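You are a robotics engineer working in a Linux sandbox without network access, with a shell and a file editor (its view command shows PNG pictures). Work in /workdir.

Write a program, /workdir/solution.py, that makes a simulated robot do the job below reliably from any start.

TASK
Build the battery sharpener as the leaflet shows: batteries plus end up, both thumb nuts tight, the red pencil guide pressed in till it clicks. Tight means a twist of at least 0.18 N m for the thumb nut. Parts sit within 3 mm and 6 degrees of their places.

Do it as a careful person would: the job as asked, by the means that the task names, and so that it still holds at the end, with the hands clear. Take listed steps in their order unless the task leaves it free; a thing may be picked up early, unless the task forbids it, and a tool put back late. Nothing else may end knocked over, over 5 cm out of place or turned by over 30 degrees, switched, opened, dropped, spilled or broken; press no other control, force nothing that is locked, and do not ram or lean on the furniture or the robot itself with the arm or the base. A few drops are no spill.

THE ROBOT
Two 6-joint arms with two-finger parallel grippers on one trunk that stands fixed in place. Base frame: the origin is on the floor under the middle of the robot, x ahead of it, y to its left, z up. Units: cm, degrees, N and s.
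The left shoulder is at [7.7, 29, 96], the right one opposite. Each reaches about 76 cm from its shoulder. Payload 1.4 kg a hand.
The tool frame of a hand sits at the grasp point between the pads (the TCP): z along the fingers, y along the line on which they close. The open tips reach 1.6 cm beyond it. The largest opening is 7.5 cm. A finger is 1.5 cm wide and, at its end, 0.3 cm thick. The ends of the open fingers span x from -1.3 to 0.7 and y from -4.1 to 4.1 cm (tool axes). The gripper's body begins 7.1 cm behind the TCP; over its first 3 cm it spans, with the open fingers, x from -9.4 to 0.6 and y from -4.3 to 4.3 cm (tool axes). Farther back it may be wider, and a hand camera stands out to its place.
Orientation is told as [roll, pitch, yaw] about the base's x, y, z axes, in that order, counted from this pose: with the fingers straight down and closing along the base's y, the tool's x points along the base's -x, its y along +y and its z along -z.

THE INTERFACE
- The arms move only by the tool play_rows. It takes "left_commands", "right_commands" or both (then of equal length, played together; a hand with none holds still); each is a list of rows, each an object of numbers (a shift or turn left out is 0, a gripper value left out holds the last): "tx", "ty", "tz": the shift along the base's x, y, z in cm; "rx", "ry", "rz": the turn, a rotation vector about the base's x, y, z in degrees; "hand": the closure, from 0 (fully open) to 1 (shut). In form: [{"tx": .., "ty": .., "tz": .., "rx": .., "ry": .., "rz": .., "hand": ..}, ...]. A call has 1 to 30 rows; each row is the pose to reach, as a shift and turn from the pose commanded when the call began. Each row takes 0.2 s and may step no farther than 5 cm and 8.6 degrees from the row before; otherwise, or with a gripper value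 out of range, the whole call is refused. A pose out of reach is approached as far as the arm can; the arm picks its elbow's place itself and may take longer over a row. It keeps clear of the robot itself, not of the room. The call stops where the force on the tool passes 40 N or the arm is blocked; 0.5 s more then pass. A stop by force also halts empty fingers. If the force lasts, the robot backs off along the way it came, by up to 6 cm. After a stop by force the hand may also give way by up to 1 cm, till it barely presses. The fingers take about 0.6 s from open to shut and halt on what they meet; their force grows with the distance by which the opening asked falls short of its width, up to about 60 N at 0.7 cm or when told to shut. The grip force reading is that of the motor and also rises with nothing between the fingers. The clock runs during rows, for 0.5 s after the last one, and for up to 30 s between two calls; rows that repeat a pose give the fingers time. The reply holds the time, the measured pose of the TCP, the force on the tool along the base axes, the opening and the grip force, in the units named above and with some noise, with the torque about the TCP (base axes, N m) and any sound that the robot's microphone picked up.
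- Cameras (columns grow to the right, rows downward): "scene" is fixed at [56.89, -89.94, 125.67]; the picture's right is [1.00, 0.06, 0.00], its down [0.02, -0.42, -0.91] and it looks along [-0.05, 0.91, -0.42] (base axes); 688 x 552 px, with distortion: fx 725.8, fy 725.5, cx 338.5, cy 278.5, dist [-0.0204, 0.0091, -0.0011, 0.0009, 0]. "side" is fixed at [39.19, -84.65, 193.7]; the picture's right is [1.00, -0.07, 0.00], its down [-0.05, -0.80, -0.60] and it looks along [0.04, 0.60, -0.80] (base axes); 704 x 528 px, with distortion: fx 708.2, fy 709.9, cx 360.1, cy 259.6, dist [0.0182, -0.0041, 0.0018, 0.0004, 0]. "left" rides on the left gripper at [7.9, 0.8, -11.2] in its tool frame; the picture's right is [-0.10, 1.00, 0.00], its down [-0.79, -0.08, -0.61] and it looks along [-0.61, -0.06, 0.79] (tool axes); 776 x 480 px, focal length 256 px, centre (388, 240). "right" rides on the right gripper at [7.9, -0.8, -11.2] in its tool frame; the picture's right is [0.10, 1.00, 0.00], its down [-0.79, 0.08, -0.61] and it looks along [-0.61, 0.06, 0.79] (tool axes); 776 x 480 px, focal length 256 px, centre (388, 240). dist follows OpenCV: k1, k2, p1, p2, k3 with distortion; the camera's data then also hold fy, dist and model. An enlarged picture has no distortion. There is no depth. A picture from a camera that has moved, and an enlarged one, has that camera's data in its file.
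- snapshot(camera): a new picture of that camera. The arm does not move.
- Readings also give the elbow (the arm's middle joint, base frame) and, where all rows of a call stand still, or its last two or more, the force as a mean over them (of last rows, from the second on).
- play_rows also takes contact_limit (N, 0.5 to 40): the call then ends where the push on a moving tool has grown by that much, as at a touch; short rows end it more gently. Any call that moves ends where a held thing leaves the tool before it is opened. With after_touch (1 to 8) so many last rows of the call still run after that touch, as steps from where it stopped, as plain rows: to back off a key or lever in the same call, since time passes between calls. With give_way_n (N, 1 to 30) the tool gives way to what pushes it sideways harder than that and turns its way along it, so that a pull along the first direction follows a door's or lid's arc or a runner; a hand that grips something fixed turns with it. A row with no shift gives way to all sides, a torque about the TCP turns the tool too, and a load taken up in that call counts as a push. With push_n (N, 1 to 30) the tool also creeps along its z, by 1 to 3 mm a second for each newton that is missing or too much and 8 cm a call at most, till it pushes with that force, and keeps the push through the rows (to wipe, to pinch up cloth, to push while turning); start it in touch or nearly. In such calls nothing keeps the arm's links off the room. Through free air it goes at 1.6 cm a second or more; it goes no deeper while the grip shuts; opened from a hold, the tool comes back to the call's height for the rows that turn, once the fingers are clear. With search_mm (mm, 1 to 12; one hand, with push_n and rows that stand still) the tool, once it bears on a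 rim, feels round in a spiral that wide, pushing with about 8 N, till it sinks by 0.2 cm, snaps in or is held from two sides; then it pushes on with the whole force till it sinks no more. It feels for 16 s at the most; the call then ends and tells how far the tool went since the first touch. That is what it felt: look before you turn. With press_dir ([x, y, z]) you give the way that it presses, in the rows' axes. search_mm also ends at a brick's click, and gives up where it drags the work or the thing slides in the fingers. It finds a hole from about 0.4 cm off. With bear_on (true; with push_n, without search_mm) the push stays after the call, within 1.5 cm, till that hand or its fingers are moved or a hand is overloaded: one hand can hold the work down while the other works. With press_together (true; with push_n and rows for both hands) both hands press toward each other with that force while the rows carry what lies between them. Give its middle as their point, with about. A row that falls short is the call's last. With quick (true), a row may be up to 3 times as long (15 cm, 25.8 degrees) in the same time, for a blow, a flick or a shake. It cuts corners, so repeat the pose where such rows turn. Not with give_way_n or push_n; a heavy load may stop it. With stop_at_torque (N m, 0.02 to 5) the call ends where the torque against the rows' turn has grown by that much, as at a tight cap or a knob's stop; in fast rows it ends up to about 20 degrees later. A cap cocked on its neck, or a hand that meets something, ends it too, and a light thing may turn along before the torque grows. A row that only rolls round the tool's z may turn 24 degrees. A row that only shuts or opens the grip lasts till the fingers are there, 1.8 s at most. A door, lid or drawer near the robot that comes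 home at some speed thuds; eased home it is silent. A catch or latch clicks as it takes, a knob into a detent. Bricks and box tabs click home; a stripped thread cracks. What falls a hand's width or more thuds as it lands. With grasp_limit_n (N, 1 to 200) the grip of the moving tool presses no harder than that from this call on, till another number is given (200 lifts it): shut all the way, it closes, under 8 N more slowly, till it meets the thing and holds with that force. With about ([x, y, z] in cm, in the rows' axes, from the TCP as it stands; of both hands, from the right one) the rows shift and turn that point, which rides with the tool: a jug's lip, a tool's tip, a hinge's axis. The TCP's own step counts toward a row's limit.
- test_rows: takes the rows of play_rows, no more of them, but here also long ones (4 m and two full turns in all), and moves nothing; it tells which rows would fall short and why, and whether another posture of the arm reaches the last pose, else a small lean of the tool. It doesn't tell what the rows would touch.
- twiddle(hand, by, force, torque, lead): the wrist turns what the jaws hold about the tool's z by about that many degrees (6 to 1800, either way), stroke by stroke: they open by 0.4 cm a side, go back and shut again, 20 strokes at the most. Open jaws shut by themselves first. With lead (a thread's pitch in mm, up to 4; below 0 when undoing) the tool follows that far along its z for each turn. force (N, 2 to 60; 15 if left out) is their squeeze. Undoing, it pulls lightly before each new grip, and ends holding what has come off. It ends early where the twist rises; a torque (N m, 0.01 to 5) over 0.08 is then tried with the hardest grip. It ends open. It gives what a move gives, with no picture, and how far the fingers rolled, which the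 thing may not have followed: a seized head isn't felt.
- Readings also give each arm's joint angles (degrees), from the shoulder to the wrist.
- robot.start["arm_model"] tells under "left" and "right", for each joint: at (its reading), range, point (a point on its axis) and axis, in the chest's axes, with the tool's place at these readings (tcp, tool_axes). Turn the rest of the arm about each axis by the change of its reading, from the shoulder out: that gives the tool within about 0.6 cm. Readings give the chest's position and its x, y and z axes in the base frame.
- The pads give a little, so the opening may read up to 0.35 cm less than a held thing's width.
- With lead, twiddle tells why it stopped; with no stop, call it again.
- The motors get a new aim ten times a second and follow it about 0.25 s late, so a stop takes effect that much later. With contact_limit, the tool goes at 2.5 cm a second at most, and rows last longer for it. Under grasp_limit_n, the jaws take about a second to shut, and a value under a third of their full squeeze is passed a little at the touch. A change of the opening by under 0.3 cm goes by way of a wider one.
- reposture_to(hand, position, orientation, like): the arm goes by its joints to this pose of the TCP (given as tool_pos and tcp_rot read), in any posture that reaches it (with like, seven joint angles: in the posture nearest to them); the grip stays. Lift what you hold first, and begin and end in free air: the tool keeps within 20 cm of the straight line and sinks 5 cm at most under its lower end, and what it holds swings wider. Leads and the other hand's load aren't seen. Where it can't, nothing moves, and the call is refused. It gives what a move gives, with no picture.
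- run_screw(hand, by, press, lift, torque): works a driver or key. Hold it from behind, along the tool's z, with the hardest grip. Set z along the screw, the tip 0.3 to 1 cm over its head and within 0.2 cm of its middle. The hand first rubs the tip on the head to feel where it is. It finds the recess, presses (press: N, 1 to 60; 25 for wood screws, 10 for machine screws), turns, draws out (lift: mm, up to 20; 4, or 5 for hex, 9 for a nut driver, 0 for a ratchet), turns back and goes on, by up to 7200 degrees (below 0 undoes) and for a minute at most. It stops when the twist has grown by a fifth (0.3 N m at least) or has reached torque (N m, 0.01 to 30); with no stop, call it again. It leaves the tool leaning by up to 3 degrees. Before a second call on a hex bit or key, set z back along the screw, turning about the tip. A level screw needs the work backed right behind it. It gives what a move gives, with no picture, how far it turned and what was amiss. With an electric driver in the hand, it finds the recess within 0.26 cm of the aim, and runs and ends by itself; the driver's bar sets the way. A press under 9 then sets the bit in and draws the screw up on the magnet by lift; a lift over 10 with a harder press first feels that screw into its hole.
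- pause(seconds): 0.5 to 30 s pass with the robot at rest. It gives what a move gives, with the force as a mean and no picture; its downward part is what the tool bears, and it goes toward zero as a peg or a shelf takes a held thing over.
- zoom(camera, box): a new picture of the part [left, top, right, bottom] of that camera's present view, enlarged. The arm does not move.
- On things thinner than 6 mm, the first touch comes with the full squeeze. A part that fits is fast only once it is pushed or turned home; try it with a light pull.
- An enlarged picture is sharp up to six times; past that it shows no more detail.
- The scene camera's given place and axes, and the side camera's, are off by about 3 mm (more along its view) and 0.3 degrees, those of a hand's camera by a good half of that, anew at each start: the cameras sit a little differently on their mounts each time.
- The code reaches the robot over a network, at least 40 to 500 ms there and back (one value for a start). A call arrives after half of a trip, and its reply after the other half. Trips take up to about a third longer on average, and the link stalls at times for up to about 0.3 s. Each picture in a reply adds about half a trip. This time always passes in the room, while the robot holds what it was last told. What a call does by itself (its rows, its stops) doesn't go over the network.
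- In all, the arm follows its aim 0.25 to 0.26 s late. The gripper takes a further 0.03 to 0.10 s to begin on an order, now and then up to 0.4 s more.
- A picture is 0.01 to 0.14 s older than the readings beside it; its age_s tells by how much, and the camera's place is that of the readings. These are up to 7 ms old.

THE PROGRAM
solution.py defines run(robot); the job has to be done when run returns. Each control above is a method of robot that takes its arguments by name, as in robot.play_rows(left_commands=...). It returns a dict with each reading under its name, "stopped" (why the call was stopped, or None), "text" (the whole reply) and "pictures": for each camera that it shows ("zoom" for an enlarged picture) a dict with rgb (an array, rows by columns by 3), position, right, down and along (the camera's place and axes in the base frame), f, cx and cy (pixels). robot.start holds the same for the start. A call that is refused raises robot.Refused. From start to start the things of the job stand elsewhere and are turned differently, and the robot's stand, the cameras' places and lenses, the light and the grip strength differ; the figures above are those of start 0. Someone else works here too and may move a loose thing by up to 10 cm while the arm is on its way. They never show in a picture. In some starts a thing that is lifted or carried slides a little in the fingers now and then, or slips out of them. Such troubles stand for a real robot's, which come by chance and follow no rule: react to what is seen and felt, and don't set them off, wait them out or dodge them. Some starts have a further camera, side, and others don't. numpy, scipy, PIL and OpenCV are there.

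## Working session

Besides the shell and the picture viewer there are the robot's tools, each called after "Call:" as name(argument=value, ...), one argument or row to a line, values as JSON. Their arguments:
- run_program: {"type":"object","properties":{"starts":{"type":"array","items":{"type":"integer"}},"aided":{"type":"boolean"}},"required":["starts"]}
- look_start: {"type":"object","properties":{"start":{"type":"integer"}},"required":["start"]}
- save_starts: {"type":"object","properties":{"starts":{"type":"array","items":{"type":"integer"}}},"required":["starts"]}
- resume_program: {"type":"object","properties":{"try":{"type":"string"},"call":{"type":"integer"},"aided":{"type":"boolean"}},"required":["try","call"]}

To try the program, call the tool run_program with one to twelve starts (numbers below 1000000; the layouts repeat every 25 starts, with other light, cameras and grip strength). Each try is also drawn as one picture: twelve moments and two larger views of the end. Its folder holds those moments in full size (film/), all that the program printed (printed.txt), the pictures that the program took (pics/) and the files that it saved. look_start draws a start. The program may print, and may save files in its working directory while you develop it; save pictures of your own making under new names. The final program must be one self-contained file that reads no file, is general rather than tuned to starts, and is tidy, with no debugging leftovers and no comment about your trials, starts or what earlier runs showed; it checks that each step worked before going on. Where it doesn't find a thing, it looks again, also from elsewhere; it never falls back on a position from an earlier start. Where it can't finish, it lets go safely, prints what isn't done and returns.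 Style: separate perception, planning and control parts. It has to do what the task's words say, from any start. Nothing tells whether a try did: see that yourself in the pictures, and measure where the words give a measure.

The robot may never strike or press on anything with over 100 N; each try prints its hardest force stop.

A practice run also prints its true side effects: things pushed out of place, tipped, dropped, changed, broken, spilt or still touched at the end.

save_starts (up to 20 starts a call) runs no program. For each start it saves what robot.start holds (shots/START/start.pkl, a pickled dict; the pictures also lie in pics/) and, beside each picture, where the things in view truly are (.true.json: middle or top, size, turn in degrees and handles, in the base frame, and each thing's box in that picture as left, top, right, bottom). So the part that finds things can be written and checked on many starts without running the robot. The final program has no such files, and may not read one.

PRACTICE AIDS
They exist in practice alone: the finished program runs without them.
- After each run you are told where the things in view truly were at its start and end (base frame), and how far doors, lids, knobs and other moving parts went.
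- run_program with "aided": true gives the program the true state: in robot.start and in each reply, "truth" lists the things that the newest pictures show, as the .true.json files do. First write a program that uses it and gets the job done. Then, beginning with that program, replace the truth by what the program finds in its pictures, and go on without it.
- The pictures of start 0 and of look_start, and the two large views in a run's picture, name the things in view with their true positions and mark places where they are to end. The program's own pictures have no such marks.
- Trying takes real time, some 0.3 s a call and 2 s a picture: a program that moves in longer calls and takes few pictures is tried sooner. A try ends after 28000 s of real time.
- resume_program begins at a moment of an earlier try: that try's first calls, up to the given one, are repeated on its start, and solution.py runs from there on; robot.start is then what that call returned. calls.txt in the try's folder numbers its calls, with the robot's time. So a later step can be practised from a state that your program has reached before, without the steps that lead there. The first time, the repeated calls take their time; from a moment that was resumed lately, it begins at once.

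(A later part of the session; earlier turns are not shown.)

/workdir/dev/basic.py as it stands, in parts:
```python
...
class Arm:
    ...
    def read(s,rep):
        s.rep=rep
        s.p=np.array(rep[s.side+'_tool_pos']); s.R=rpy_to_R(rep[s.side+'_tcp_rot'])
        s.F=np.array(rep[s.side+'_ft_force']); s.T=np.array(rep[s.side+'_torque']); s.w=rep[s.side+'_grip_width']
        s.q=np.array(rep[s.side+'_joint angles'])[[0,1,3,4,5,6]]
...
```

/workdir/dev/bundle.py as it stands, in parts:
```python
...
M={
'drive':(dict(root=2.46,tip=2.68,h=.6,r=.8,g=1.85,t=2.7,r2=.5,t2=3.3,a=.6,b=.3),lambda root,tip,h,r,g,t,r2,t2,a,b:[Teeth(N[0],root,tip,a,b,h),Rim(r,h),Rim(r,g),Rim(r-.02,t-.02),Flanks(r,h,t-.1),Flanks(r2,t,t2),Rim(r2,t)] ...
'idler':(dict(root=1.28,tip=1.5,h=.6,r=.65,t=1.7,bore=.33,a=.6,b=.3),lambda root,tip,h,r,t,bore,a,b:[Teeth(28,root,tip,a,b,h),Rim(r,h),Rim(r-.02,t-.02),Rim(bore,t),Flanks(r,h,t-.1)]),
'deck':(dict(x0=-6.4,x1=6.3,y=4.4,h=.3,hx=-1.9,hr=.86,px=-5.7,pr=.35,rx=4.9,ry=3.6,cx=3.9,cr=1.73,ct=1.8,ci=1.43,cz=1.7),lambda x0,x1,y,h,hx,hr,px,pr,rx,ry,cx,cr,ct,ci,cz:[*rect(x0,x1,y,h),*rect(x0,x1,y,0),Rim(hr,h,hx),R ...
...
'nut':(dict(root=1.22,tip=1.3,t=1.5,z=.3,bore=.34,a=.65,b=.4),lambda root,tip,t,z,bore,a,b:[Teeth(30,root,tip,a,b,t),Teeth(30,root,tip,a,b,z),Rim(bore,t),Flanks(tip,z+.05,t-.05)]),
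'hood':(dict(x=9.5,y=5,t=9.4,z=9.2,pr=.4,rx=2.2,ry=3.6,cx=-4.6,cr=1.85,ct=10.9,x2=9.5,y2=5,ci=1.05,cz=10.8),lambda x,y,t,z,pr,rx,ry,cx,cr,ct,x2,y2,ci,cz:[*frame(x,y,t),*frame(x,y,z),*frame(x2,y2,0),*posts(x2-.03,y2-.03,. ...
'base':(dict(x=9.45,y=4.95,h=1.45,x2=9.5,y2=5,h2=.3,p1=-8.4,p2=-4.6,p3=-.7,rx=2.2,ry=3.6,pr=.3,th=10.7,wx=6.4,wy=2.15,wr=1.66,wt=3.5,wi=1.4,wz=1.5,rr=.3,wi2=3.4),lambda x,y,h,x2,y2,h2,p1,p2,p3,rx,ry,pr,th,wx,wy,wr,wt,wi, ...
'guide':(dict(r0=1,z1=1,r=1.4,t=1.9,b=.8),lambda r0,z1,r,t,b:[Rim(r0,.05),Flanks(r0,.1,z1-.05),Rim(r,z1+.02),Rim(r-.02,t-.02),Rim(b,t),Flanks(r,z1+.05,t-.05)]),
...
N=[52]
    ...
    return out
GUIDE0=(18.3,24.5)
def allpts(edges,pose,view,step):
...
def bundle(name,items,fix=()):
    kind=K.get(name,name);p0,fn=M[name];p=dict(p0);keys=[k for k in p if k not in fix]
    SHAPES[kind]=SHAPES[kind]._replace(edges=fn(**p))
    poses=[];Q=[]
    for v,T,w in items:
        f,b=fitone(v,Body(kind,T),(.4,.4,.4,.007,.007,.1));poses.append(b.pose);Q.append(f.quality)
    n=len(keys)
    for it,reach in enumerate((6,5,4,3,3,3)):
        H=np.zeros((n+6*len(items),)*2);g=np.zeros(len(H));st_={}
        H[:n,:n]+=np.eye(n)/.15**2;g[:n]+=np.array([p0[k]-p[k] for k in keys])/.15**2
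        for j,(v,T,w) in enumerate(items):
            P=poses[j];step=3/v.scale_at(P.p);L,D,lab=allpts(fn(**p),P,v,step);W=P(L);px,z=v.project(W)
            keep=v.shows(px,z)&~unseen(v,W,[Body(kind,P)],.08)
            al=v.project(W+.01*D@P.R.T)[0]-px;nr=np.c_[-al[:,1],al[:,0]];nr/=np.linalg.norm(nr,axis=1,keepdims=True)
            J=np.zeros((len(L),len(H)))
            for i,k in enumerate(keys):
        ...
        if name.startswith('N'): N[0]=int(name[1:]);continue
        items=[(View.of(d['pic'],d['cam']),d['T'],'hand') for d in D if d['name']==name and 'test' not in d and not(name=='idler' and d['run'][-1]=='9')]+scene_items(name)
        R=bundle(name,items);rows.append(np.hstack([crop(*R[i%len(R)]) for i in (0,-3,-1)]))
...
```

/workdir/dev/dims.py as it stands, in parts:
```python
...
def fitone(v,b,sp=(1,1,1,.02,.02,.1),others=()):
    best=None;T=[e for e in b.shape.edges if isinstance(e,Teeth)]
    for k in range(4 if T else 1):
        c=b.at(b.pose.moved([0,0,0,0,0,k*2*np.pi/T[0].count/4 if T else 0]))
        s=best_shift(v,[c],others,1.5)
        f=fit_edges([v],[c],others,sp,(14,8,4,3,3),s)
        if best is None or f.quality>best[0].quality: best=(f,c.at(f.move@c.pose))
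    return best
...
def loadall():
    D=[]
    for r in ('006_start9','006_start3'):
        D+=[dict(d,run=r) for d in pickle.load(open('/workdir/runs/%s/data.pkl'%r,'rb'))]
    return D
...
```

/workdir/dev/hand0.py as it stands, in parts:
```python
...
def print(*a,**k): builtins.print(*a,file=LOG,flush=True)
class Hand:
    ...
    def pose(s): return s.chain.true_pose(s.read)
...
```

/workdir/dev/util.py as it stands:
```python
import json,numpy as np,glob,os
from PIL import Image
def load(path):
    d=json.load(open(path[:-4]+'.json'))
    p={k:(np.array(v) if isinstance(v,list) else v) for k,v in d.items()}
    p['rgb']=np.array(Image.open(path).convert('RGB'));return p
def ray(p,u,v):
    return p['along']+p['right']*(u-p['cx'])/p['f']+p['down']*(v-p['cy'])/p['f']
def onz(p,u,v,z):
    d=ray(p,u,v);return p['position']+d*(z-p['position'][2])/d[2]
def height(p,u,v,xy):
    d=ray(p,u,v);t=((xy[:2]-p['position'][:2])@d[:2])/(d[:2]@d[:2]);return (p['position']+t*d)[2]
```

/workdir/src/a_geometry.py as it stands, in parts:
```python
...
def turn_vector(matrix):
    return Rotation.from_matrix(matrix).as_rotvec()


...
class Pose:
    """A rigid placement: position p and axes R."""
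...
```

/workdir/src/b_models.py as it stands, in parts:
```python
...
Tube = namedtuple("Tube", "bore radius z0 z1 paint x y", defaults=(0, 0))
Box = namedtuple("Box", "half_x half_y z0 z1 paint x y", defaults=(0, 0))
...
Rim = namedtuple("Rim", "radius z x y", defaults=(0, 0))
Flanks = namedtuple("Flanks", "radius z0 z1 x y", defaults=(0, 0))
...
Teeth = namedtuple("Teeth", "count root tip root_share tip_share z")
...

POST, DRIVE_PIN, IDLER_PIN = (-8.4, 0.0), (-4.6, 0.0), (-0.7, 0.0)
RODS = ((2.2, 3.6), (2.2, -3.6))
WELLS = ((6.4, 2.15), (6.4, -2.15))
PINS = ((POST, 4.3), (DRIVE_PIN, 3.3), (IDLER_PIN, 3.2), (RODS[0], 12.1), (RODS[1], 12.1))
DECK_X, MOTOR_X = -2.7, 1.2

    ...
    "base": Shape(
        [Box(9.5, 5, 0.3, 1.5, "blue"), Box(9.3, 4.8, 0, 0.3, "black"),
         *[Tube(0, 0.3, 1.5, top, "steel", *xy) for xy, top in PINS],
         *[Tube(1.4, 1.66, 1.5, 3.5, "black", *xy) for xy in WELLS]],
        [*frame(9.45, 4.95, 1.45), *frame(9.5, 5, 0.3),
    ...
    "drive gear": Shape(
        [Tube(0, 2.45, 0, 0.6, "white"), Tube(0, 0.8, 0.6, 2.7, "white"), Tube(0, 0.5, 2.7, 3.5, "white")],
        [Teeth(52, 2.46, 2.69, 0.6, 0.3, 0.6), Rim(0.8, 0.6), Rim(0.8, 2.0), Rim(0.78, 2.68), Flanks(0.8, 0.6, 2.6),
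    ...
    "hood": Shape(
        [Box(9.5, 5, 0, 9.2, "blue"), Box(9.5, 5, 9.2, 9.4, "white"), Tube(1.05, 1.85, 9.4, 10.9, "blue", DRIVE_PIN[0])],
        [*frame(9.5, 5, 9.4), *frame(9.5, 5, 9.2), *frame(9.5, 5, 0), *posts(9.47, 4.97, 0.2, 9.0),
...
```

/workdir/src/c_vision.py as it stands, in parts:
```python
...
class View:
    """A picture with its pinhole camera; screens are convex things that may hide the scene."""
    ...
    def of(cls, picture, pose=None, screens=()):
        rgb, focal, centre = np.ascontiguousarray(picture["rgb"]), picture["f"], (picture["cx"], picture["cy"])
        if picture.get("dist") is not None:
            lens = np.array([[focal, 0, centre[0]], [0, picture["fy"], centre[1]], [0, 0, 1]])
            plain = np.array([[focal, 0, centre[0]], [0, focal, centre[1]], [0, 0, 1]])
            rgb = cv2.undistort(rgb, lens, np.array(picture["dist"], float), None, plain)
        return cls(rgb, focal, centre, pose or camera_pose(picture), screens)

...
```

View /tmp/a.png

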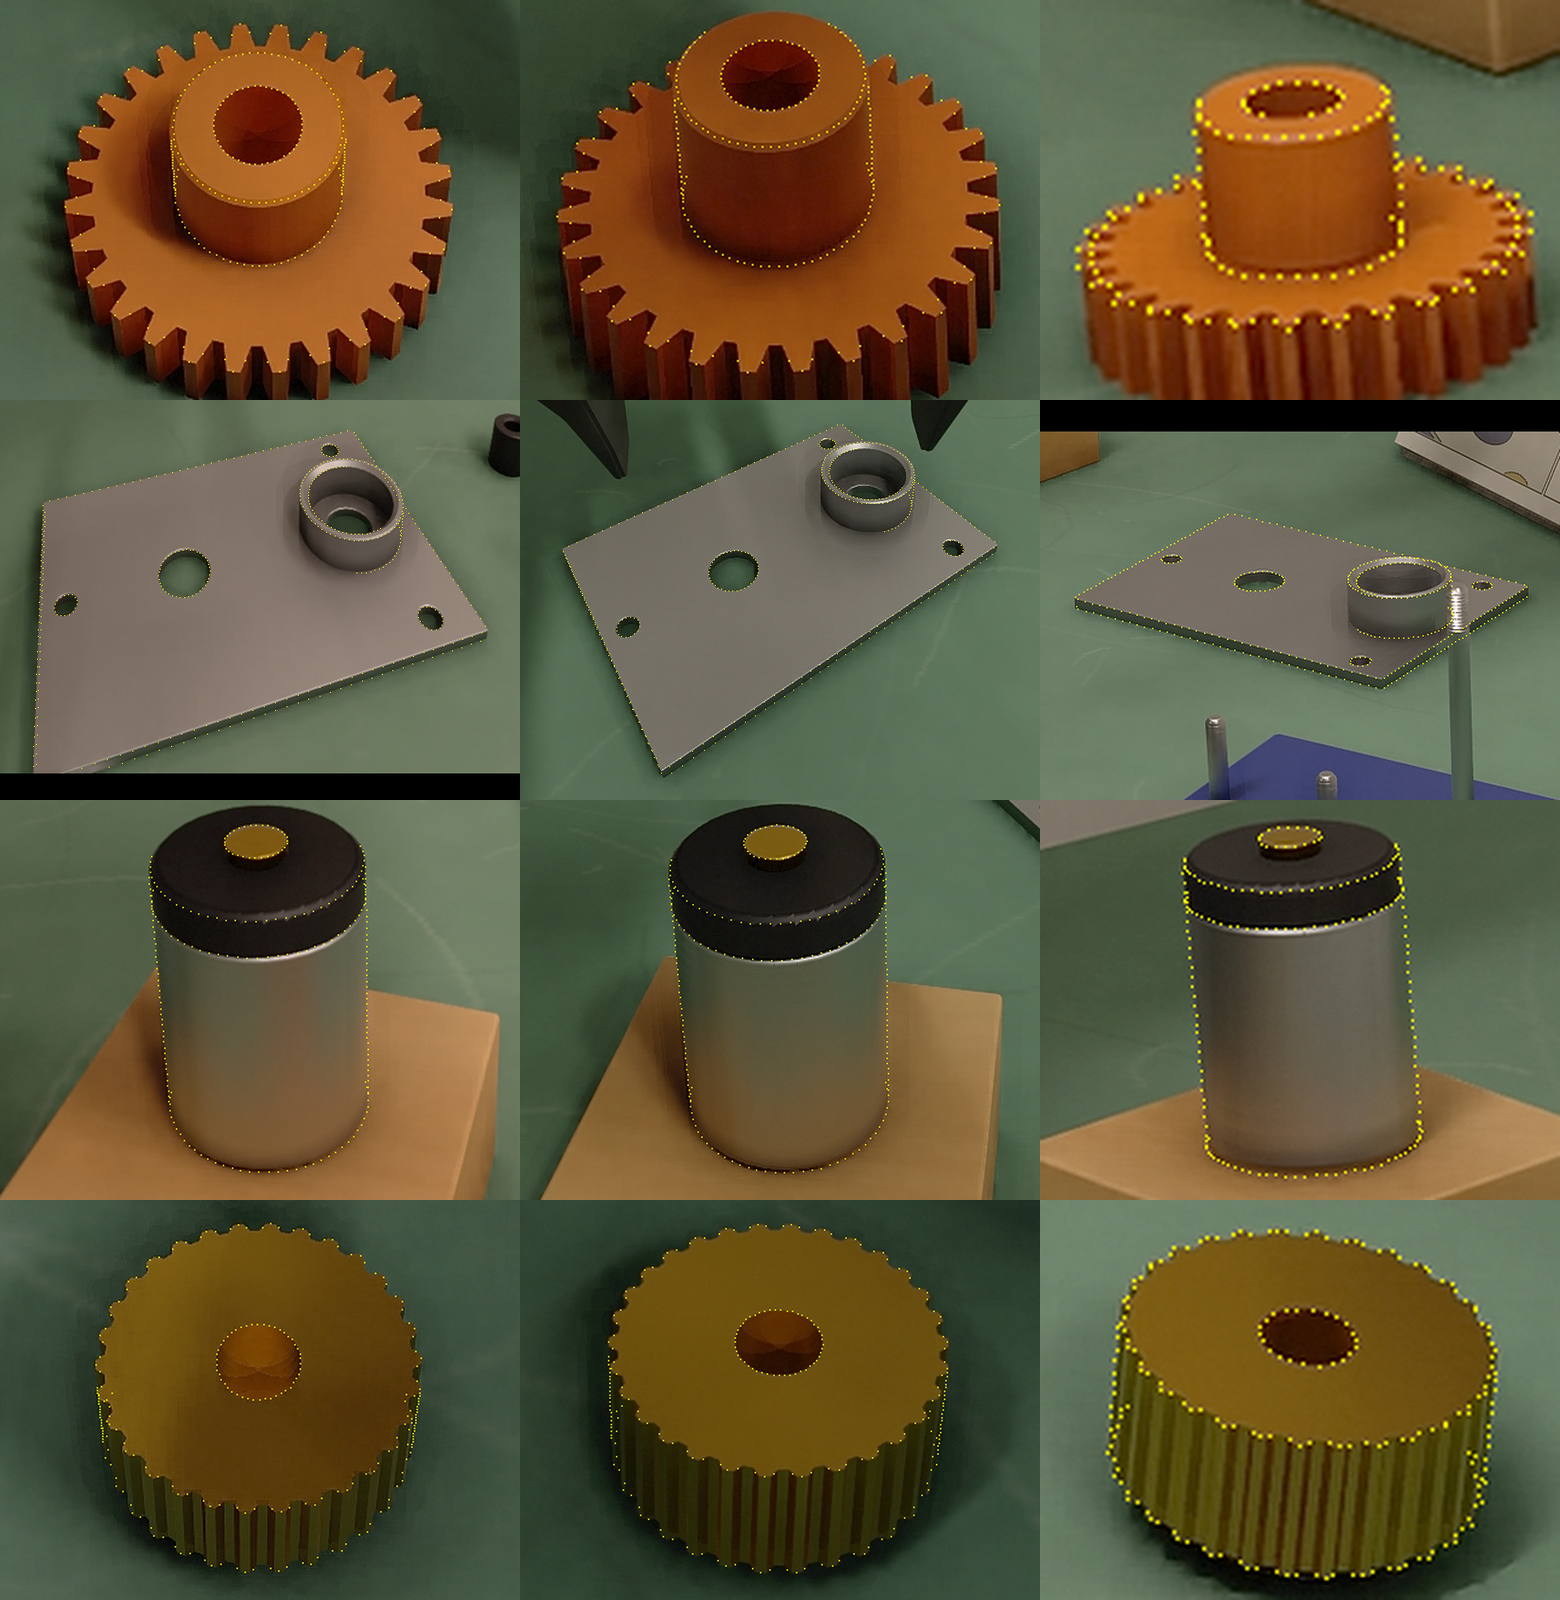

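```bash
cd /workdir; export OMP_NUM_THREADS=1 MALLOC_TRIM_THRESHOLD_=1000000000 MALLOC_MMAP_THRESHOLD_=1000000000; python3 dev/bundle.py cutter cup ring battery; cp /tmp/a.png /tmp/b.png;  python3 dev/bundle.py hood base N50 drive
```

```text
cutter q [0.7  0.66 0.67 0.66 0.61 0.59 0.7 ] 
   r=1.298(0.004) z1=1.083(0.011) z2=4.411(0.017) z3=5.244(0.017) r2=0.800(0.003) t=6.008(0.018) b1=0.561(0.003) b2=0.414(0.003) z4=5.858(0.018)
   dz [ 0.12  0.04  0.03 -0.12 -0.07 -0.03 -0.16] hits 0.81 0.79 0.78 0.87 0.97 0.89 0.89 0.98 0.94 0.92 0.95
cup q [0.83 0.74 0.77 0.78 0.71 0.77 0.75] 
   r=2.793(0.008) t=5.361(0.017) ri=2.477(0.008)
   dz [ 0.09  0.13  0.11 -0.08  0.04 -0.06 -0.21] hits 0.98 0.96 0.89 1.00
ring q [0.8  0.68 0.75 0.75 0.68 0.74 0.75] 
   r=2.786(0.009) z=0.669(0.038) t=1.389(0.037) r0=2.450(0.030)
   dz [ 0.09  0.19  0.11 -0.15 -0.13 -0.19  0.05] hits 0.96 0.99 0.97 0.58
battery q [0.74 0.66 0.68 0.63 0.69 0.69 0.74 0.7 ] 
   r=1.306(0.004) z0=0.221(0.052) z1=3.322(0.049) z2=4.666(0.048) r3=1.213(0.004) z3=4.838(0.047) r4=0.343(0.003) t=4.995(0.047)
   dz [ 0.14  0.07  0.11 -0.18  0.01 -0.03 -0.1  -0.13] hits 0.95 0.94 0.74 0.92 0.84 0.72 0.96
hood q [0.72 0.66 0.58 0.59 0.17 0.12 0.71] 
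   x=9.523(0.021) y=5.010(0.018) t=9.334(0.027) z=9.063(0.028) pr=0.371(0.011) rx=2.405(0.018) ry=3.602(0.021) cx=-4.417(0.015) cr=1.784(0.008) ct=10.929(0.030) x2=9.509(0.021) y2=4.864(0.028) ci=0.975(0.011) cz=10.839(0.030)
   dz [ 0.15  0.06  0.11 -0.    0.32  0.1  -0.33] hits 0.71 0.65 0.91 0.79 0.48 0.85 0.81 0.66 1.00 1.00 0.98 0.97 0.77 0.83 0.79 0.76 0.79 0.77
base q [0.67 0.69 0.71 0.75 0.73 0.72 0.71 0.67 0.69 0.68 0.73 0.69 0.72] 
   x=9.447(0.021) y=4.950(0.150) h=1.367(0.053) x2=9.504(0.020) y2=4.987(0.018) h2=0.383(0.051) p1=-8.270(0.031) p2=-4.464(0.035) p3=-0.573(0.043) rx=2.330(0.017) ry=3.609(0.010) pr=0.300(0.022) th=10.840(0.045) wx=6.546(0.015) wy=2.195(0.007) wr=1.664(0.005) wt=3.527(0.044) wi=1.334(0.007) wz=1.603(0.046) rr=0.294(0.009) wi2=3.415(0.044)
   dz [ 0.15  0.12  0.03  0.02  0.    0.02  0.02  0.1   0.05 -0.07 -0.01 -0.1  -0.26] hits 0.98 0.81 0.69 0.90 0.95 0.84 0.87 0.83 0.97 0.47 0.85 0.93 0.89 0.94 0.95 0.51 0.96 0.94 0.89 0.98
drive q [0.69 0.71 0.69 0.74 0.72 0.72 0.59] 
   root=2.487(0.081) tip=2.623(0.011) h=0.532(0.064) r=0.804(0.004) g=1.798(0.061) t=2.599(0.060) r2=0.504(0.005) t2=3.300(0.150) a=0.612(0.140) b=0.313(0.138)
   dz [-0.03 -0.14 -0.05  0.04 -0.04 -0.    0.01] hits 0.87 0.87 0.79 0.76 0.85 0.76
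```

View /tmp/b.png

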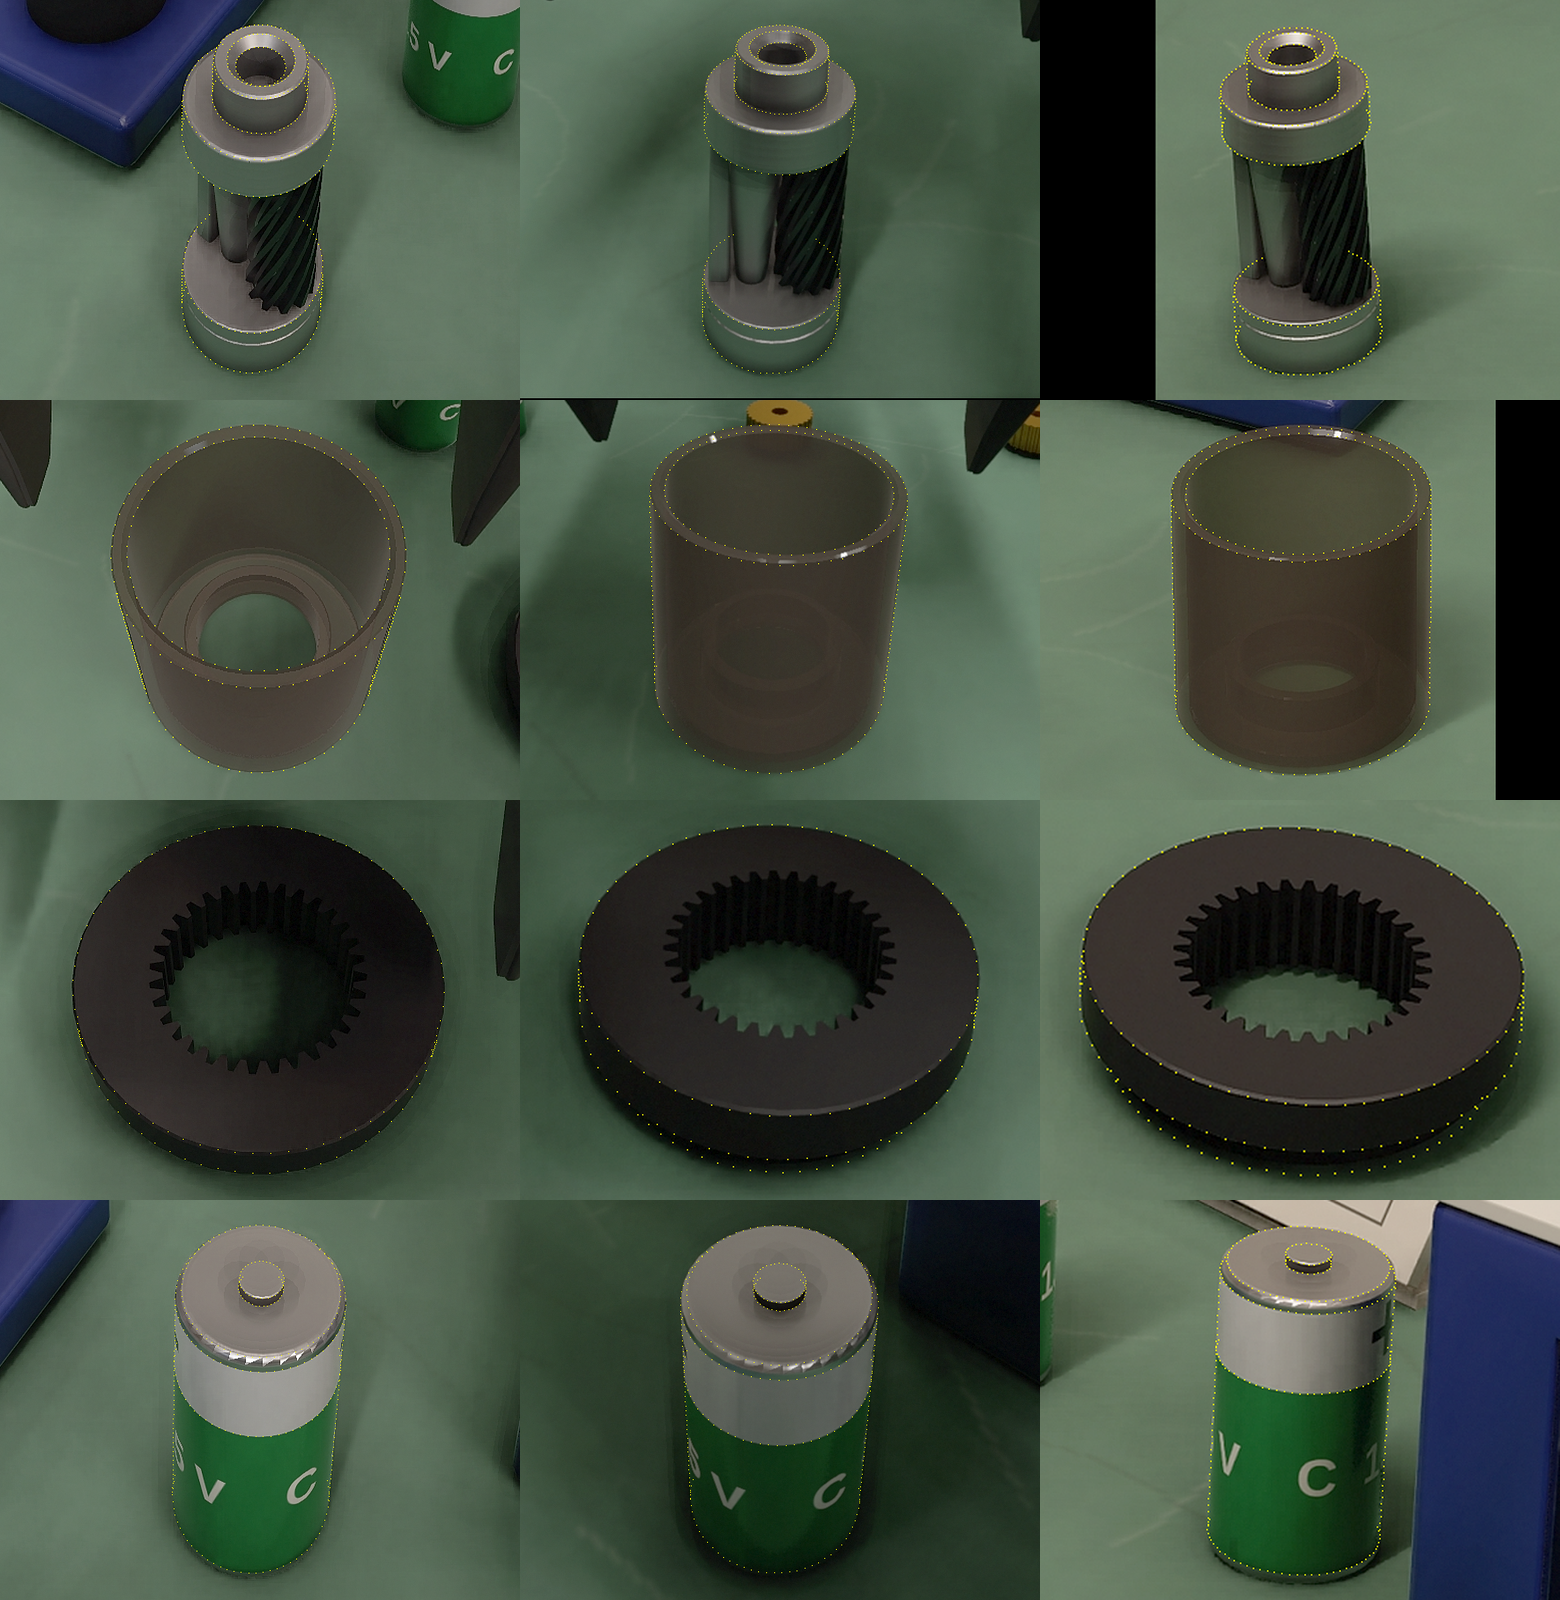

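View /tmp/a.png

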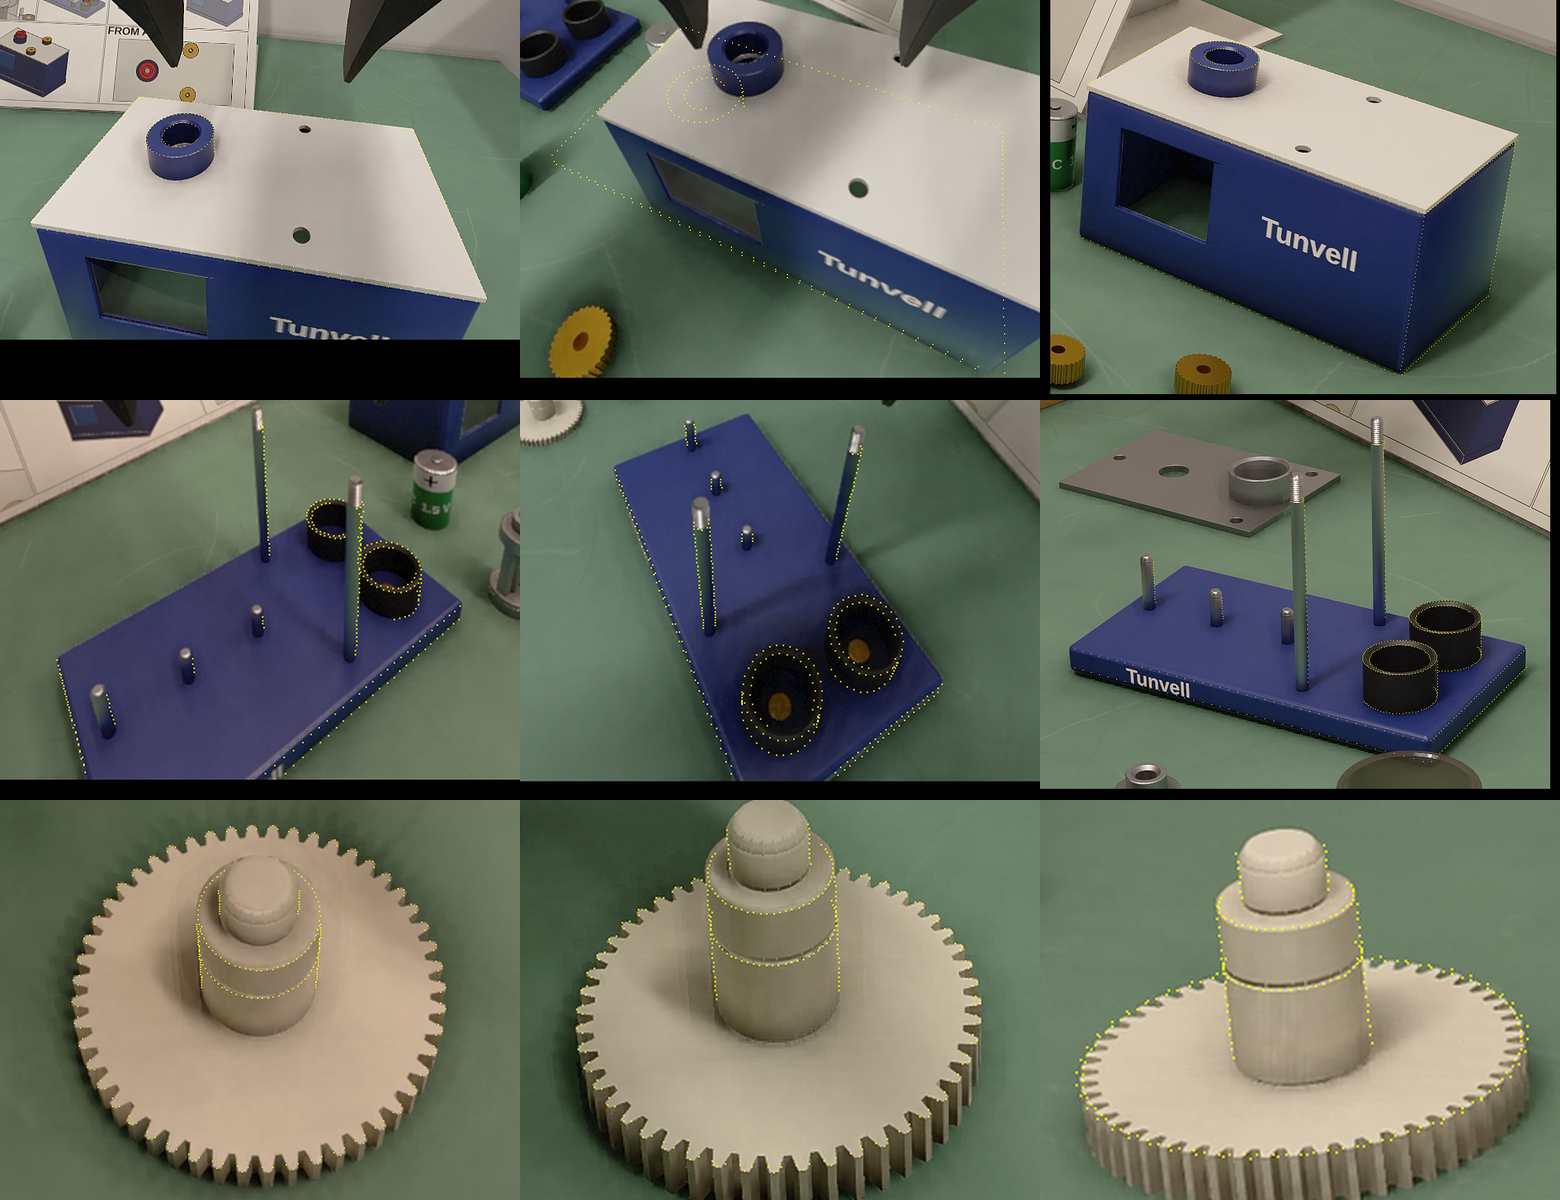

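```bash
cd /workdir; python3 - <<'EOF'
import re
s=open('src/b_models.py').read()
s=s.replace("(-8.4, 0.0), (-4.6, 0.0), (-0.7, 0.0)","(-8.2, 0.0), (-4.4, 0.0), (-0.5, 0.0)").replace("((2.2, 3.6), (2.2, -3.6))","((2.4, 3.6), (2.4, -3.6))").replace("((6.4, 2.15), (6.4, -2.15))","((6.6, 2.2), (6.6, -2.2))").replace("-2.7, 1.2","-2.6, 1.5")
s=s.replace('Box(9.5, 5, 0.3, 1.5, "blue")','Box(9.5, 5, 0.3, 1.45, "blue")').replace("Tube(1.4, 1.66","Tube(1.34, 1.66").replace('Box(9.5, 5, 9.2, 9.4, "white")','Box(9.5, 5, 9.0, 9.25, "white")').replace('Box(9.5, 5, 0, 9.2, "blue")','Box(9.5, 4.85, 0, 9.0, "blue")').replace("Tube(1.05, 1.85, 9.4","Tube(1.05, 1.8, 9.3").replace("Tube(0, 2.45, 0, 0.6","Tube(0, 2.38, 0, 0.55").replace("Tube(0, 0.8, 0.6, 2.7","Tube(0, 0.8, 0.6, 2.6")
open('src/b_models.py','w').write(s)
s=open('dev/bundle.py').read()
s=s.replace("h=1.45,x2=9.5,y2=5,h2=.3,p1=-8.4,p2=-4.6,p3=-.7,rx=2.2,ry=3.6,pr=.3,th=10.7,wx=6.4,wy=2.15,wr=1.66,wt=3.5,wi=1.4,wz=1.5","h=1.45,x2=9.5,y2=5,h2=.35,p1=-8.2,p2=-4.4,p3=-.5,rx=2.4,ry=3.6,pr=.3,th=10.9,wx=6.6,wy=2.2,wr=1.66,wt=3.55,wi=1.34,wz=1.6")
s=s.replace("t=9.4,z=9.2,pr=.4,rx=2.2,ry=3.6,cx=-4.6,cr=1.85,ct=10.9,x2=9.5,y2=5,ci=1.05","t=9.3,z=9.05,pr=.36,rx=2.4,ry=3.6,cx=-4.4,cr=1.8,ct=10.9,x2=9.5,y2=4.9,ci=1.0")
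s=s.replace("not(name=='idler' and d['run'][-1]=='9')","not(name=='idler' and d['run'][-1]=='9')").replace("    n=len(keys)\n","    n=len(keys);items=[i for i,q in zip(items,Q) if q>.3];poses=[i for i,q in zip(poses,Q) if q>.3]\n")
s=s.replace("root=2.46,tip=2.68,h=.6,r=.8,g=1.85,t=2.7","root=2.38,tip=2.6,h=.6,r=.8,g=1.85,t=2.65").replace("N=[52]","N=[50]")
s=s.replace("Rim(r,g),Rim(r-.02,t-.02),Flanks(r,h,t-.1)","Rim(r,g),Rim(r-.02,t-.02),Teeth(N[0],root,tip,a,b,0),Flanks(r,h,t-.1)").replace("Teeth(28,root,tip,a,b,h),","Teeth(28,root,tip,a,b,h),Teeth(28,root,tip,a,b,0),")
open('dev/bundle.py','w').write(s)
EOF
export OMP_NUM_THREADS=1 MALLOC_TRIM_THRESHOLD_=1000000000 MALLOC_MMAP_THRESHOLD_=1000000000; python3 - <<'EOF'
import sys;sys.path[:0]=['/workdir/dev']
import util
p=util.load('/workdir/runs/002_start0/pics/009_zoom.png');print(util.onz(p,113/.55,(850-602)/.55,74.3))
EOF
python3 dev/bundle.py hood base drive idler
```

```text
[19.47527253 23.90213042 74.3       ]
hood q [0.88 0.87 0.84 0.81 0.17 0.11 0.84] 
   x=9.521(0.022) y=5.010(0.017) t=9.306(0.026) z=9.040(0.027) pr=0.370(0.011) rx=2.406(0.018) ry=3.597(0.021) cx=-4.414(0.014) cr=1.778(0.007) ct=10.904(0.029) x2=9.498(0.021) y2=4.877(0.023) ci=0.974(0.011) cz=10.812(0.030)
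   dz [ 0.19  0.09  0.14  0.05 -0.29] hits 1.00 0.90 0.97 0.94 0.25 0.46 1.00 0.64 0.00 1.00 0.98 0.97 0.97 0.99 1.00 1.00 0.98 0.99 0.99
base q [0.8  0.82 0.81 0.82 0.79 0.81 0.78 0.76 0.77 0.79 0.76 0.79 0.81] 
   x=9.460(0.017) y=4.898(0.011) h=1.429(0.045) x2=9.493(0.019) y2=4.987(0.016) h2=0.416(0.049) p1=-8.222(0.018) p2=-4.417(0.018) p3=-0.513(0.018) rx=2.388(0.010) ry=3.606(0.009) pr=0.296(0.006) th=10.868(0.044) wx=6.594(0.013) wy=2.196(0.006) wr=1.657(0.005) wt=3.549(0.043) wi=1.336(0.006) wz=1.631(0.046) rr=0.289(0.003) wi2=3.438(0.043)
   dz [ 0.09  0.07  0.1   0.01 -0.02  0.01  0.01  0.06  0.02 -0.13 -0.05 -0.04 -0.31] hits 0.97 0.97 0.97 0.96 0.78 0.91 0.95 0.87 0.85 0.82 0.96 0.51 0.92 0.93 0.86 0.94 0.95 0.60 0.95 0.94 0.86 0.96
drive q [0.6  0.62 0.57 0.65 0.62 0.62 0.61] 
   root=2.446(0.088) tip=2.602(0.008) h=0.683(0.007) r=0.801(0.003) g=1.934(0.011) t=2.763(0.011) r2=0.486(0.004) t2=3.300(0.150) a=0.632(0.138) b=0.335(0.136)
   dz [-0.04 -0.17 -0.08  0.03 -0.07 -0.03 -0.2 ] hits 0.97 0.88 0.79 0.83 0.51 0.87 0.73 0.81
idler q [0.64 0.5  0.55 0.49] 
   root=1.332(0.092) tip=1.502(0.007) h=0.660(0.012) r=0.649(0.003) t=1.672(0.013) bore=0.327(0.003) a=0.626(0.138) b=0.330(0.133)
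   dz [-0.02 -0.09 -0.04 -0.16] hits 0.91 0.47 0.80 0.73 1.00 0.96
```

```bash
cd /workdir; cat > src/b_models.py <<'EOF'
from a_geometry import *
# ======================================================================================
# Models: the parts, each with its origin at the middle of its foot, and the gripper
# ======================================================================================

# Solids hide things, are kept clear of, and have a paint.
Tube = namedtuple("Tube", "bore radius z0 z1 paint x y", defaults=(0, 0))
Box = namedtuple("Box", "half_x half_y z0 z1 paint x y", defaults=(0, 0))
# Edges are what a picture shows of a shape.
Rim = namedtuple("Rim", "radius z x y", defaults=(0, 0))
Flanks = namedtuple("Flanks", "radius z0 z1 x y", defaults=(0, 0))
Line = namedtuple("Line", "a b")
Teeth = namedtuple("Teeth", "count root tip root_share tip_share z")
Shape = namedtuple("Shape", "solids edges")


def frame(half_x, half_y, z):
    corners = [(half_x, half_y), (-half_x, half_y), (-half_x, -half_y), (half_x, -half_y)]
    return [Line((*corners[i - 1], z), (*corners[i], z)) for i in range(4)]


def posts(half_x, half_y, z0, z1):
    return [Line((x, y, z0), (x, y, z1)) for x in (-half_x, half_x) for y in (-half_y, half_y)]


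POST, DRIVE_PIN, IDLER_PIN = (-8.2, 0.0), (-4.4, 0.0), (-0.5, 0.0)
RODS = ((2.4, 3.6), (2.4, -3.6))
WELLS = ((6.6, 2.2), (6.6, -2.2))
PINS = ((POST, 4.4), (DRIVE_PIN, 3.3), (IDLER_PIN, 3.2), (RODS[0], 12.1), (RODS[1], 12.1))
DECK_X, MOTOR_X = -2.6, 1.5
COLLAR_X = MOTOR_X - DECK_X

SHAPES = {
    "base": Shape(
        [Box(9.5, 5, 0.3, 1.42, "blue"), Box(9.35, 4.85, 1.42, 1.6, "blue"), Box(9.3, 4.8, 0, 0.3, "black"),
         *[Tube(0, 0.3, 1.6, top, "steel", *xy) for xy, top in PINS],
         *[Tube(1.34, 1.66, 1.6, 3.58, "black", *xy) for xy in WELLS]],
        [*frame(9.45, 4.93, 1.46), *frame(9.5, 5, 0.4),
         *[Flanks(0.295, 1.8, top - (1.3 if top > 10 else 0.3), *xy) for xy, top in PINS],
         *[Rim(0.295, 10.87, *xy) for xy in RODS],
         *[edge for xy in WELLS for edge in (Rim(1.66, 1.63, *xy), Rim(1.63, 3.55, *xy), Rim(1.34, 3.45, *xy),
                                             Flanks(1.66, 1.65, 3.5, *xy))]]),
    "drive gear": Shape(
        [Tube(0, 2.4, 0, 0.68, "white"), Tube(0, 0.8, 0.68, 2.75, "white"), Tube(0, 0.49, 2.75, 3.5, "white")],
        [Teeth(50, 2.385, 2.6, 0.63, 0.33, 0.68), Rim(0.8, 0.68), Rim(0.8, 1.93), Rim(0.78, 2.74), Flanks(0.8, 0.7, 2.7),
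         Flanks(0.49, 2.78, 3.3), Rim(0.49, 2.76)]),
    "idler gear": Shape(
        [Tube(0.33, 1.3, 0, 0.67, "orange"), Tube(0.33, 0.65, 0.67, 1.68, "orange")],
        [Teeth(28, 1.285, 1.5, 0.63, 0.33, 0.67), Rim(0.65, 0.67), Rim(0.63, 1.66), Rim(0.33, 1.68), Flanks(0.65, 0.7, 1.6)]),
    "spacer": Shape(
        [Tube(0.33, 0.7, 0, 2, "black")],
        [Rim(0.7, 0.04), Rim(0.7, 1.95), Rim(0.66, 2), Rim(0.42, 2), Rim(0.335, 1.91), Flanks(0.7, 0.05, 1.95)]),
    "gear deck": Shape(
        [Box(6.4, 4.4, 0, 0.35, "grey"), Tube(1.43, 1.74, 0.35, 1.83, "grey", COLLAR_X)],
        [*frame(6.4, 4.4, 0.35), *frame(6.4, 4.4, 0), Rim(0.85, 0.35, DRIVE_PIN[0] - DECK_X),
         *[Rim(0.35, 0.35, x - DECK_X, y) for x, y in (POST, *RODS)],
         Rim(1.74, 0.35, COLLAR_X), Rim(1.72, 1.8, COLLAR_X), Rim(1.43, 1.71, COLLAR_X), Flanks(1.74, 0.35, 1.75, COLLAR_X)]),
    "motor": Shape(
        [Tube(0, 0.6, 0, 2.2, "brass"), Tube(0, 1.4, 2.2, 5.65, "steel"), Tube(0, 1.4, 5.65, 6.15, "black"),
         Tube(0, 0.4, 6.15, 6.4, "brass")],
        [Flanks(1.4, 2.35, 6.1), Rim(1.4, 2.27), Rim(1.4, 5.64), Rim(1.37, 6.15), Rim(0.4, 6.4)]),
    "motor block": Shape(
        [Box(2.75, 2.75, 0, 2.8, "wood")],
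        [*frame(2.75, 2.75, 2.8), *frame(2.75, 2.75, 0), *posts(2.75, 2.75, 0.1, 2.7)]),
    "cutter head": Shape(
        [Tube(0, 1.3, 0, 1.08, "steel"), Tube(0, 1.1, 1.08, 4.4, "shaded"), Tube(0, 1.3, 4.4, 5.24, "steel"),
         Tube(0.42, 0.8, 5.24, 6, "steel")],
        [Rim(1.3, 0.03), Rim(1.28, 1.06), Flanks(1.3, 0.05, 1.0), Rim(1.3, 4.43), Rim(1.28, 5.22), Flanks(1.3, 4.45, 5.2),
         Rim(0.8, 5.24), Rim(0.78, 5.98), Rim(0.56, 6), Rim(0.415, 5.85), Flanks(0.8, 5.3, 5.95)]),
    "shavings cup": Shape(
        [Tube(2.48, 2.8, 0, 5.38, "smoke"), Tube(1.35, 2.8, 0, 0.3, "smoke")],
        [Rim(2.8, 0.03), Rim(2.78, 5.36), Rim(2.48, 5.36), Flanks(2.8, 0.05, 5.3)]),
    "ring gear": Shape(
        [Tube(1.45, 2.42, 0, 0.65, "black"), Tube(1.45, 2.8, 0.65, 1.4, "black")],
        [Rim(2.8, 0.67), Rim(2.78, 1.38), Flanks(2.8, 0.7, 1.35)]),
    "battery": Shape(
        [Tube(0, 1.31, 0, 3.33, "green"), Tube(0, 1.31, 3.33, 4.7, "label"), Tube(0, 1.22, 4.7, 4.84, "steel"),
         Tube(0, 0.345, 4.84, 5, "steel")],
        [Rim(1.31, 0.2), Rim(1.31, 3.33), Rim(1.31, 4.67), Rim(1.215, 4.84), Rim(0.345, 5), Rim(0.345, 4.84),
         Flanks(1.31, 0.2, 4.6)]),
    "hood": Shape(
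        [Box(9.5, 4.9, 0, 9.04, "blue"), Box(9.5, 5, 9.04, 9.3, "white"), Tube(0.98, 1.78, 9.3, 10.9, "blue", DRIVE_PIN[0])],
        [*frame(9.5, 5, 9.3), *frame(9.5, 5, 9.04), *frame(9.5, 4.9, 0), *posts(9.47, 4.87, 0.2, 8.9),
         *[Rim(0.365, 9.3, *xy) for xy in RODS], Rim(1.78, 9.3, DRIVE_PIN[0]), Rim(1.76, 10.88, DRIVE_PIN[0]),
         Rim(0.975, 10.81, DRIVE_PIN[0]), Flanks(1.78, 9.3, 10.8, DRIVE_PIN[0])]),
    "thumb nut": Shape(
        [Tube(0.33, 0.9, 0, 0.38, "brass"), Tube(0.33, 1.24, 0.38, 1.48, "brass")],
        [Teeth(30, 1.23, 1.3, 0.65, 0.35, 1.48), Teeth(30, 1.23, 1.3, 0.65, 0.35, 0.38), Rim(0.336, 1.48),
         Flanks(1.3, 0.42, 1.44)]),
    "pencil guide": Shape(
        [Tube(0, 0.95, 0, 1, "red"), Tube(0.45, 1.4, 1, 1.9, "red")],
        [Rim(0.95, 0.05), Flanks(0.95, 0.1, 0.95), Rim(1.4, 1.02), Rim(1.38, 1.88), Rim(0.8, 1.9), Flanks(1.4, 1.05, 1.85)]),
}


class Body:
    """A shape at a pose."""

    def __init__(self, kind, pose):
        self.kind, self.pose, self.shape = kind, pose, SHAPES[kind]

    def at(self, pose):
        return Body(self.kind, pose)
EOF
sed -i 's/GUIDE0=(18.3,24.5)/GUIDE0=(19.4,24.2)/' dev/bundle.py
export OMP_NUM_THREADS=1 MALLOC_TRIM_THRESHOLD_=1000000000 MALLOC_MMAP_THRESHOLD_=1000000000
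cat > /tmp/bl.py <<'EOF'
import sys;sys.path[:0]=['/workdir/src','/workdir/dev']
from dims import *
for run in ('9','3'):
  for d in loadall():
    if 'test' not in d or d['run'][-1]!=run: continue
    v=View.of(d['pic'],d['cam']);f,b=fitone(v,Body('base',d['T']),(.5,.5,.5,.02,.02,.03))
    tcp=(d['cam']@Pose([0,0,0])).p
    tip=d['read'].p
    print(run,d['test'],'q %.2f'%f.quality,'read',d['read'].p,'err at tcp mm',10*(f.move(tip)-tip),'rot',np.degrees(turn_vector(f.move.R)))
EOF
python3 /tmp/bl.py; python3 dev/bundle.py guide
```

```text
9 (0.3, 0, 0) q 0.73 read [53.82  6.97 81.61] err at tcp mm [1.771 1.151 0.78 ] rot [ 0.019  0.441 -0.145]
9 (0.3, 0, 0) q 0.74 read [54.21  6.99 81.56] err at tcp mm [1.874 1.387 0.421] rot [ 0.036  0.399 -0.162]
9 (-0.3, 0, 0) q 0.69 read [53.89  7.08 81.38] err at tcp mm [2.135 0.65  1.748] rot [-0.056  0.338 -0.253]
9 (-0.3, 0, 0) q 0.73 read [53.57  7.1  81.51] err at tcp mm [ 1.461 -0.368  1.471] rot [-0.021  0.393 -0.376]
9 (-0.3, 0, 0) q 0.72 read [53.2   7.08 81.55] err at tcp mm [ 1.052 -0.844  1.685] rot [ 0.024  0.37  -0.374]
9 (0, 0.3, 0) q 0.71 read [53.14  7.31 81.53] err at tcp mm [1.691 0.853 1.655] rot [-0.084  0.329 -0.204]
9 (0, 0.3, 0) q 0.74 read [53.13  7.64 81.64] err at tcp mm [2.08  0.919 1.75 ] rot [-0.175  0.39  -0.187]
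9 (0, -0.3, 0) q 0.74 read [53.29  7.31 81.72] err at tcp mm [ 0.742 -0.952  0.472] rot [ 0.012  0.407 -0.411]
9 (0, -0.3, 0) q 0.72 read [53.35  7.06 81.77] err at tcp mm [ 1.278 -0.044  1.327] rot [ 0.044  0.401 -0.34 ]
9 (0, -0.3, 0) q 0.72 read [53.31  6.61 81.8 ] err at tcp mm [ 0.681 -1.212  1.213] rot [ 0.045  0.428 -0.329]
9 (0, 0, 0.3) q 0.70 read [53.2   6.67 81.8 ] err at tcp mm [ 1.156 -0.661  1.411] rot [-0.008  0.405 -0.376]
9 (0, 0, 0.3) q 0.72 read [53.16  6.59 82.17] err at tcp mm [ 1.046 -0.989  1.752] rot [-0.037  0.39  -0.383]
9 (0, 0, -0.3) q 0.72 read [53.15  6.6  82.02] err at tcp mm [ 1.046 -0.894  1.247] rot [-0.005  0.422 -0.387]
9 (0, 0, -0.3) q 0.71 read [53.12  6.7  81.67] err at tcp mm [ 1.151 -0.057  0.349] rot [ 0.017  0.464 -0.289]
9 (0, 0, -0.3) q 0.70 read [53.07  6.64 81.44] err at tcp mm [ 0.691 -0.547  0.674] rot [ 0.022  0.398 -0.402]
3 (0.3, 0, 0) q 0.65 read [47.85 -6.19 82.03] err at tcp mm [1.453 1.071 1.054] rot [0.293 0.353 0.204]
3 (0.3, 0, 0) q 0.67 read [48.19 -6.13 82.07] err at tcp mm [1.497 1.393 0.863] rot [0.261 0.374 0.166]
3 (-0.3, 0, 0) q 0.64 read [47.84 -6.01 81.99] err at tcp mm [0.761 0.127 2.104] rot [0.136 0.215 0.1  ]
3 (-0.3, 0, 0) q 0.64 read [47.49 -6.   81.93] err at tcp mm [-0.235 -1.326  1.863] rot [ 0.128  0.251 -0.122]
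3 (-0.3, 0, 0) q 0.65 read [47.12 -5.98 81.94] err at tcp mm [-0.29  -1.196  1.817] rot [ 0.152  0.185 -0.055]
3 (0, 0.3, 0) q 0.66 read [47.08 -5.67 81.88] err at tcp mm [1.402 0.643 0.706] rot [-0.197  0.264  0.045]
3 (0, 0.3, 0) q 0.64 read [47.1  -5.4  81.98] err at tcp mm [2.249 1.573 1.262] rot [-0.311  0.196 -0.008]
3 (0, -0.3, 0) q 0.66 read [47.17 -5.66 82.1 ] err at tcp mm [0.65  0.383 0.554] rot [0.136 0.313 0.082]
3 (0, -0.3, 0) q 0.67 read [47.23 -6.07 82.17] err at tcp mm [-0.515 -1.119  1.678] rot [ 0.189  0.248 -0.071]
3 (0, -0.3, 0) q 0.69 read [47.2  -6.41 82.12] err at tcp mm [-0.41  -0.888  1.026] rot [ 0.238  0.314 -0.055]
3 (0, 0, 0.3) q 0.69 read [47.13 -6.37 82.27] err at tcp mm [-0.252 -1.042  1.372] rot [ 0.146  0.226 -0.12 ]
3 (0, 0, 0.3) q 0.69 read [47.26 -6.42 82.59] err at tcp mm [ 0.014 -0.525  0.935] rot [ 0.104  0.265 -0.071]
3 (0, 0, -0.3) q 0.69 read [47.21 -6.4  82.42] err at tcp mm [-0.146 -0.706  1.207] rot [0.217 0.277 0.001]
3 (0, 0, -0.3) q 0.69 read [47.21 -6.38 82.19] err at tcp mm [ 0.262 -0.072 -0.046] rot [-0.277  0.246 -0.193]
3 (0, 0, -0.3) q 0.68 read [47.19 -6.38 81.9 ] err at tcp mm [-0.089 -0.552  0.715] rot [ 0.178  0.252 -0.024]
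guide q [0.79] 
   r0=0.967(0.018) z1=0.940(0.025) r=1.402(0.011) t=1.904(0.022) b=0.810(0.018)
   dz [-0.16] hits 0.91 0.57 0.93 1.00 0.91 1.00
```

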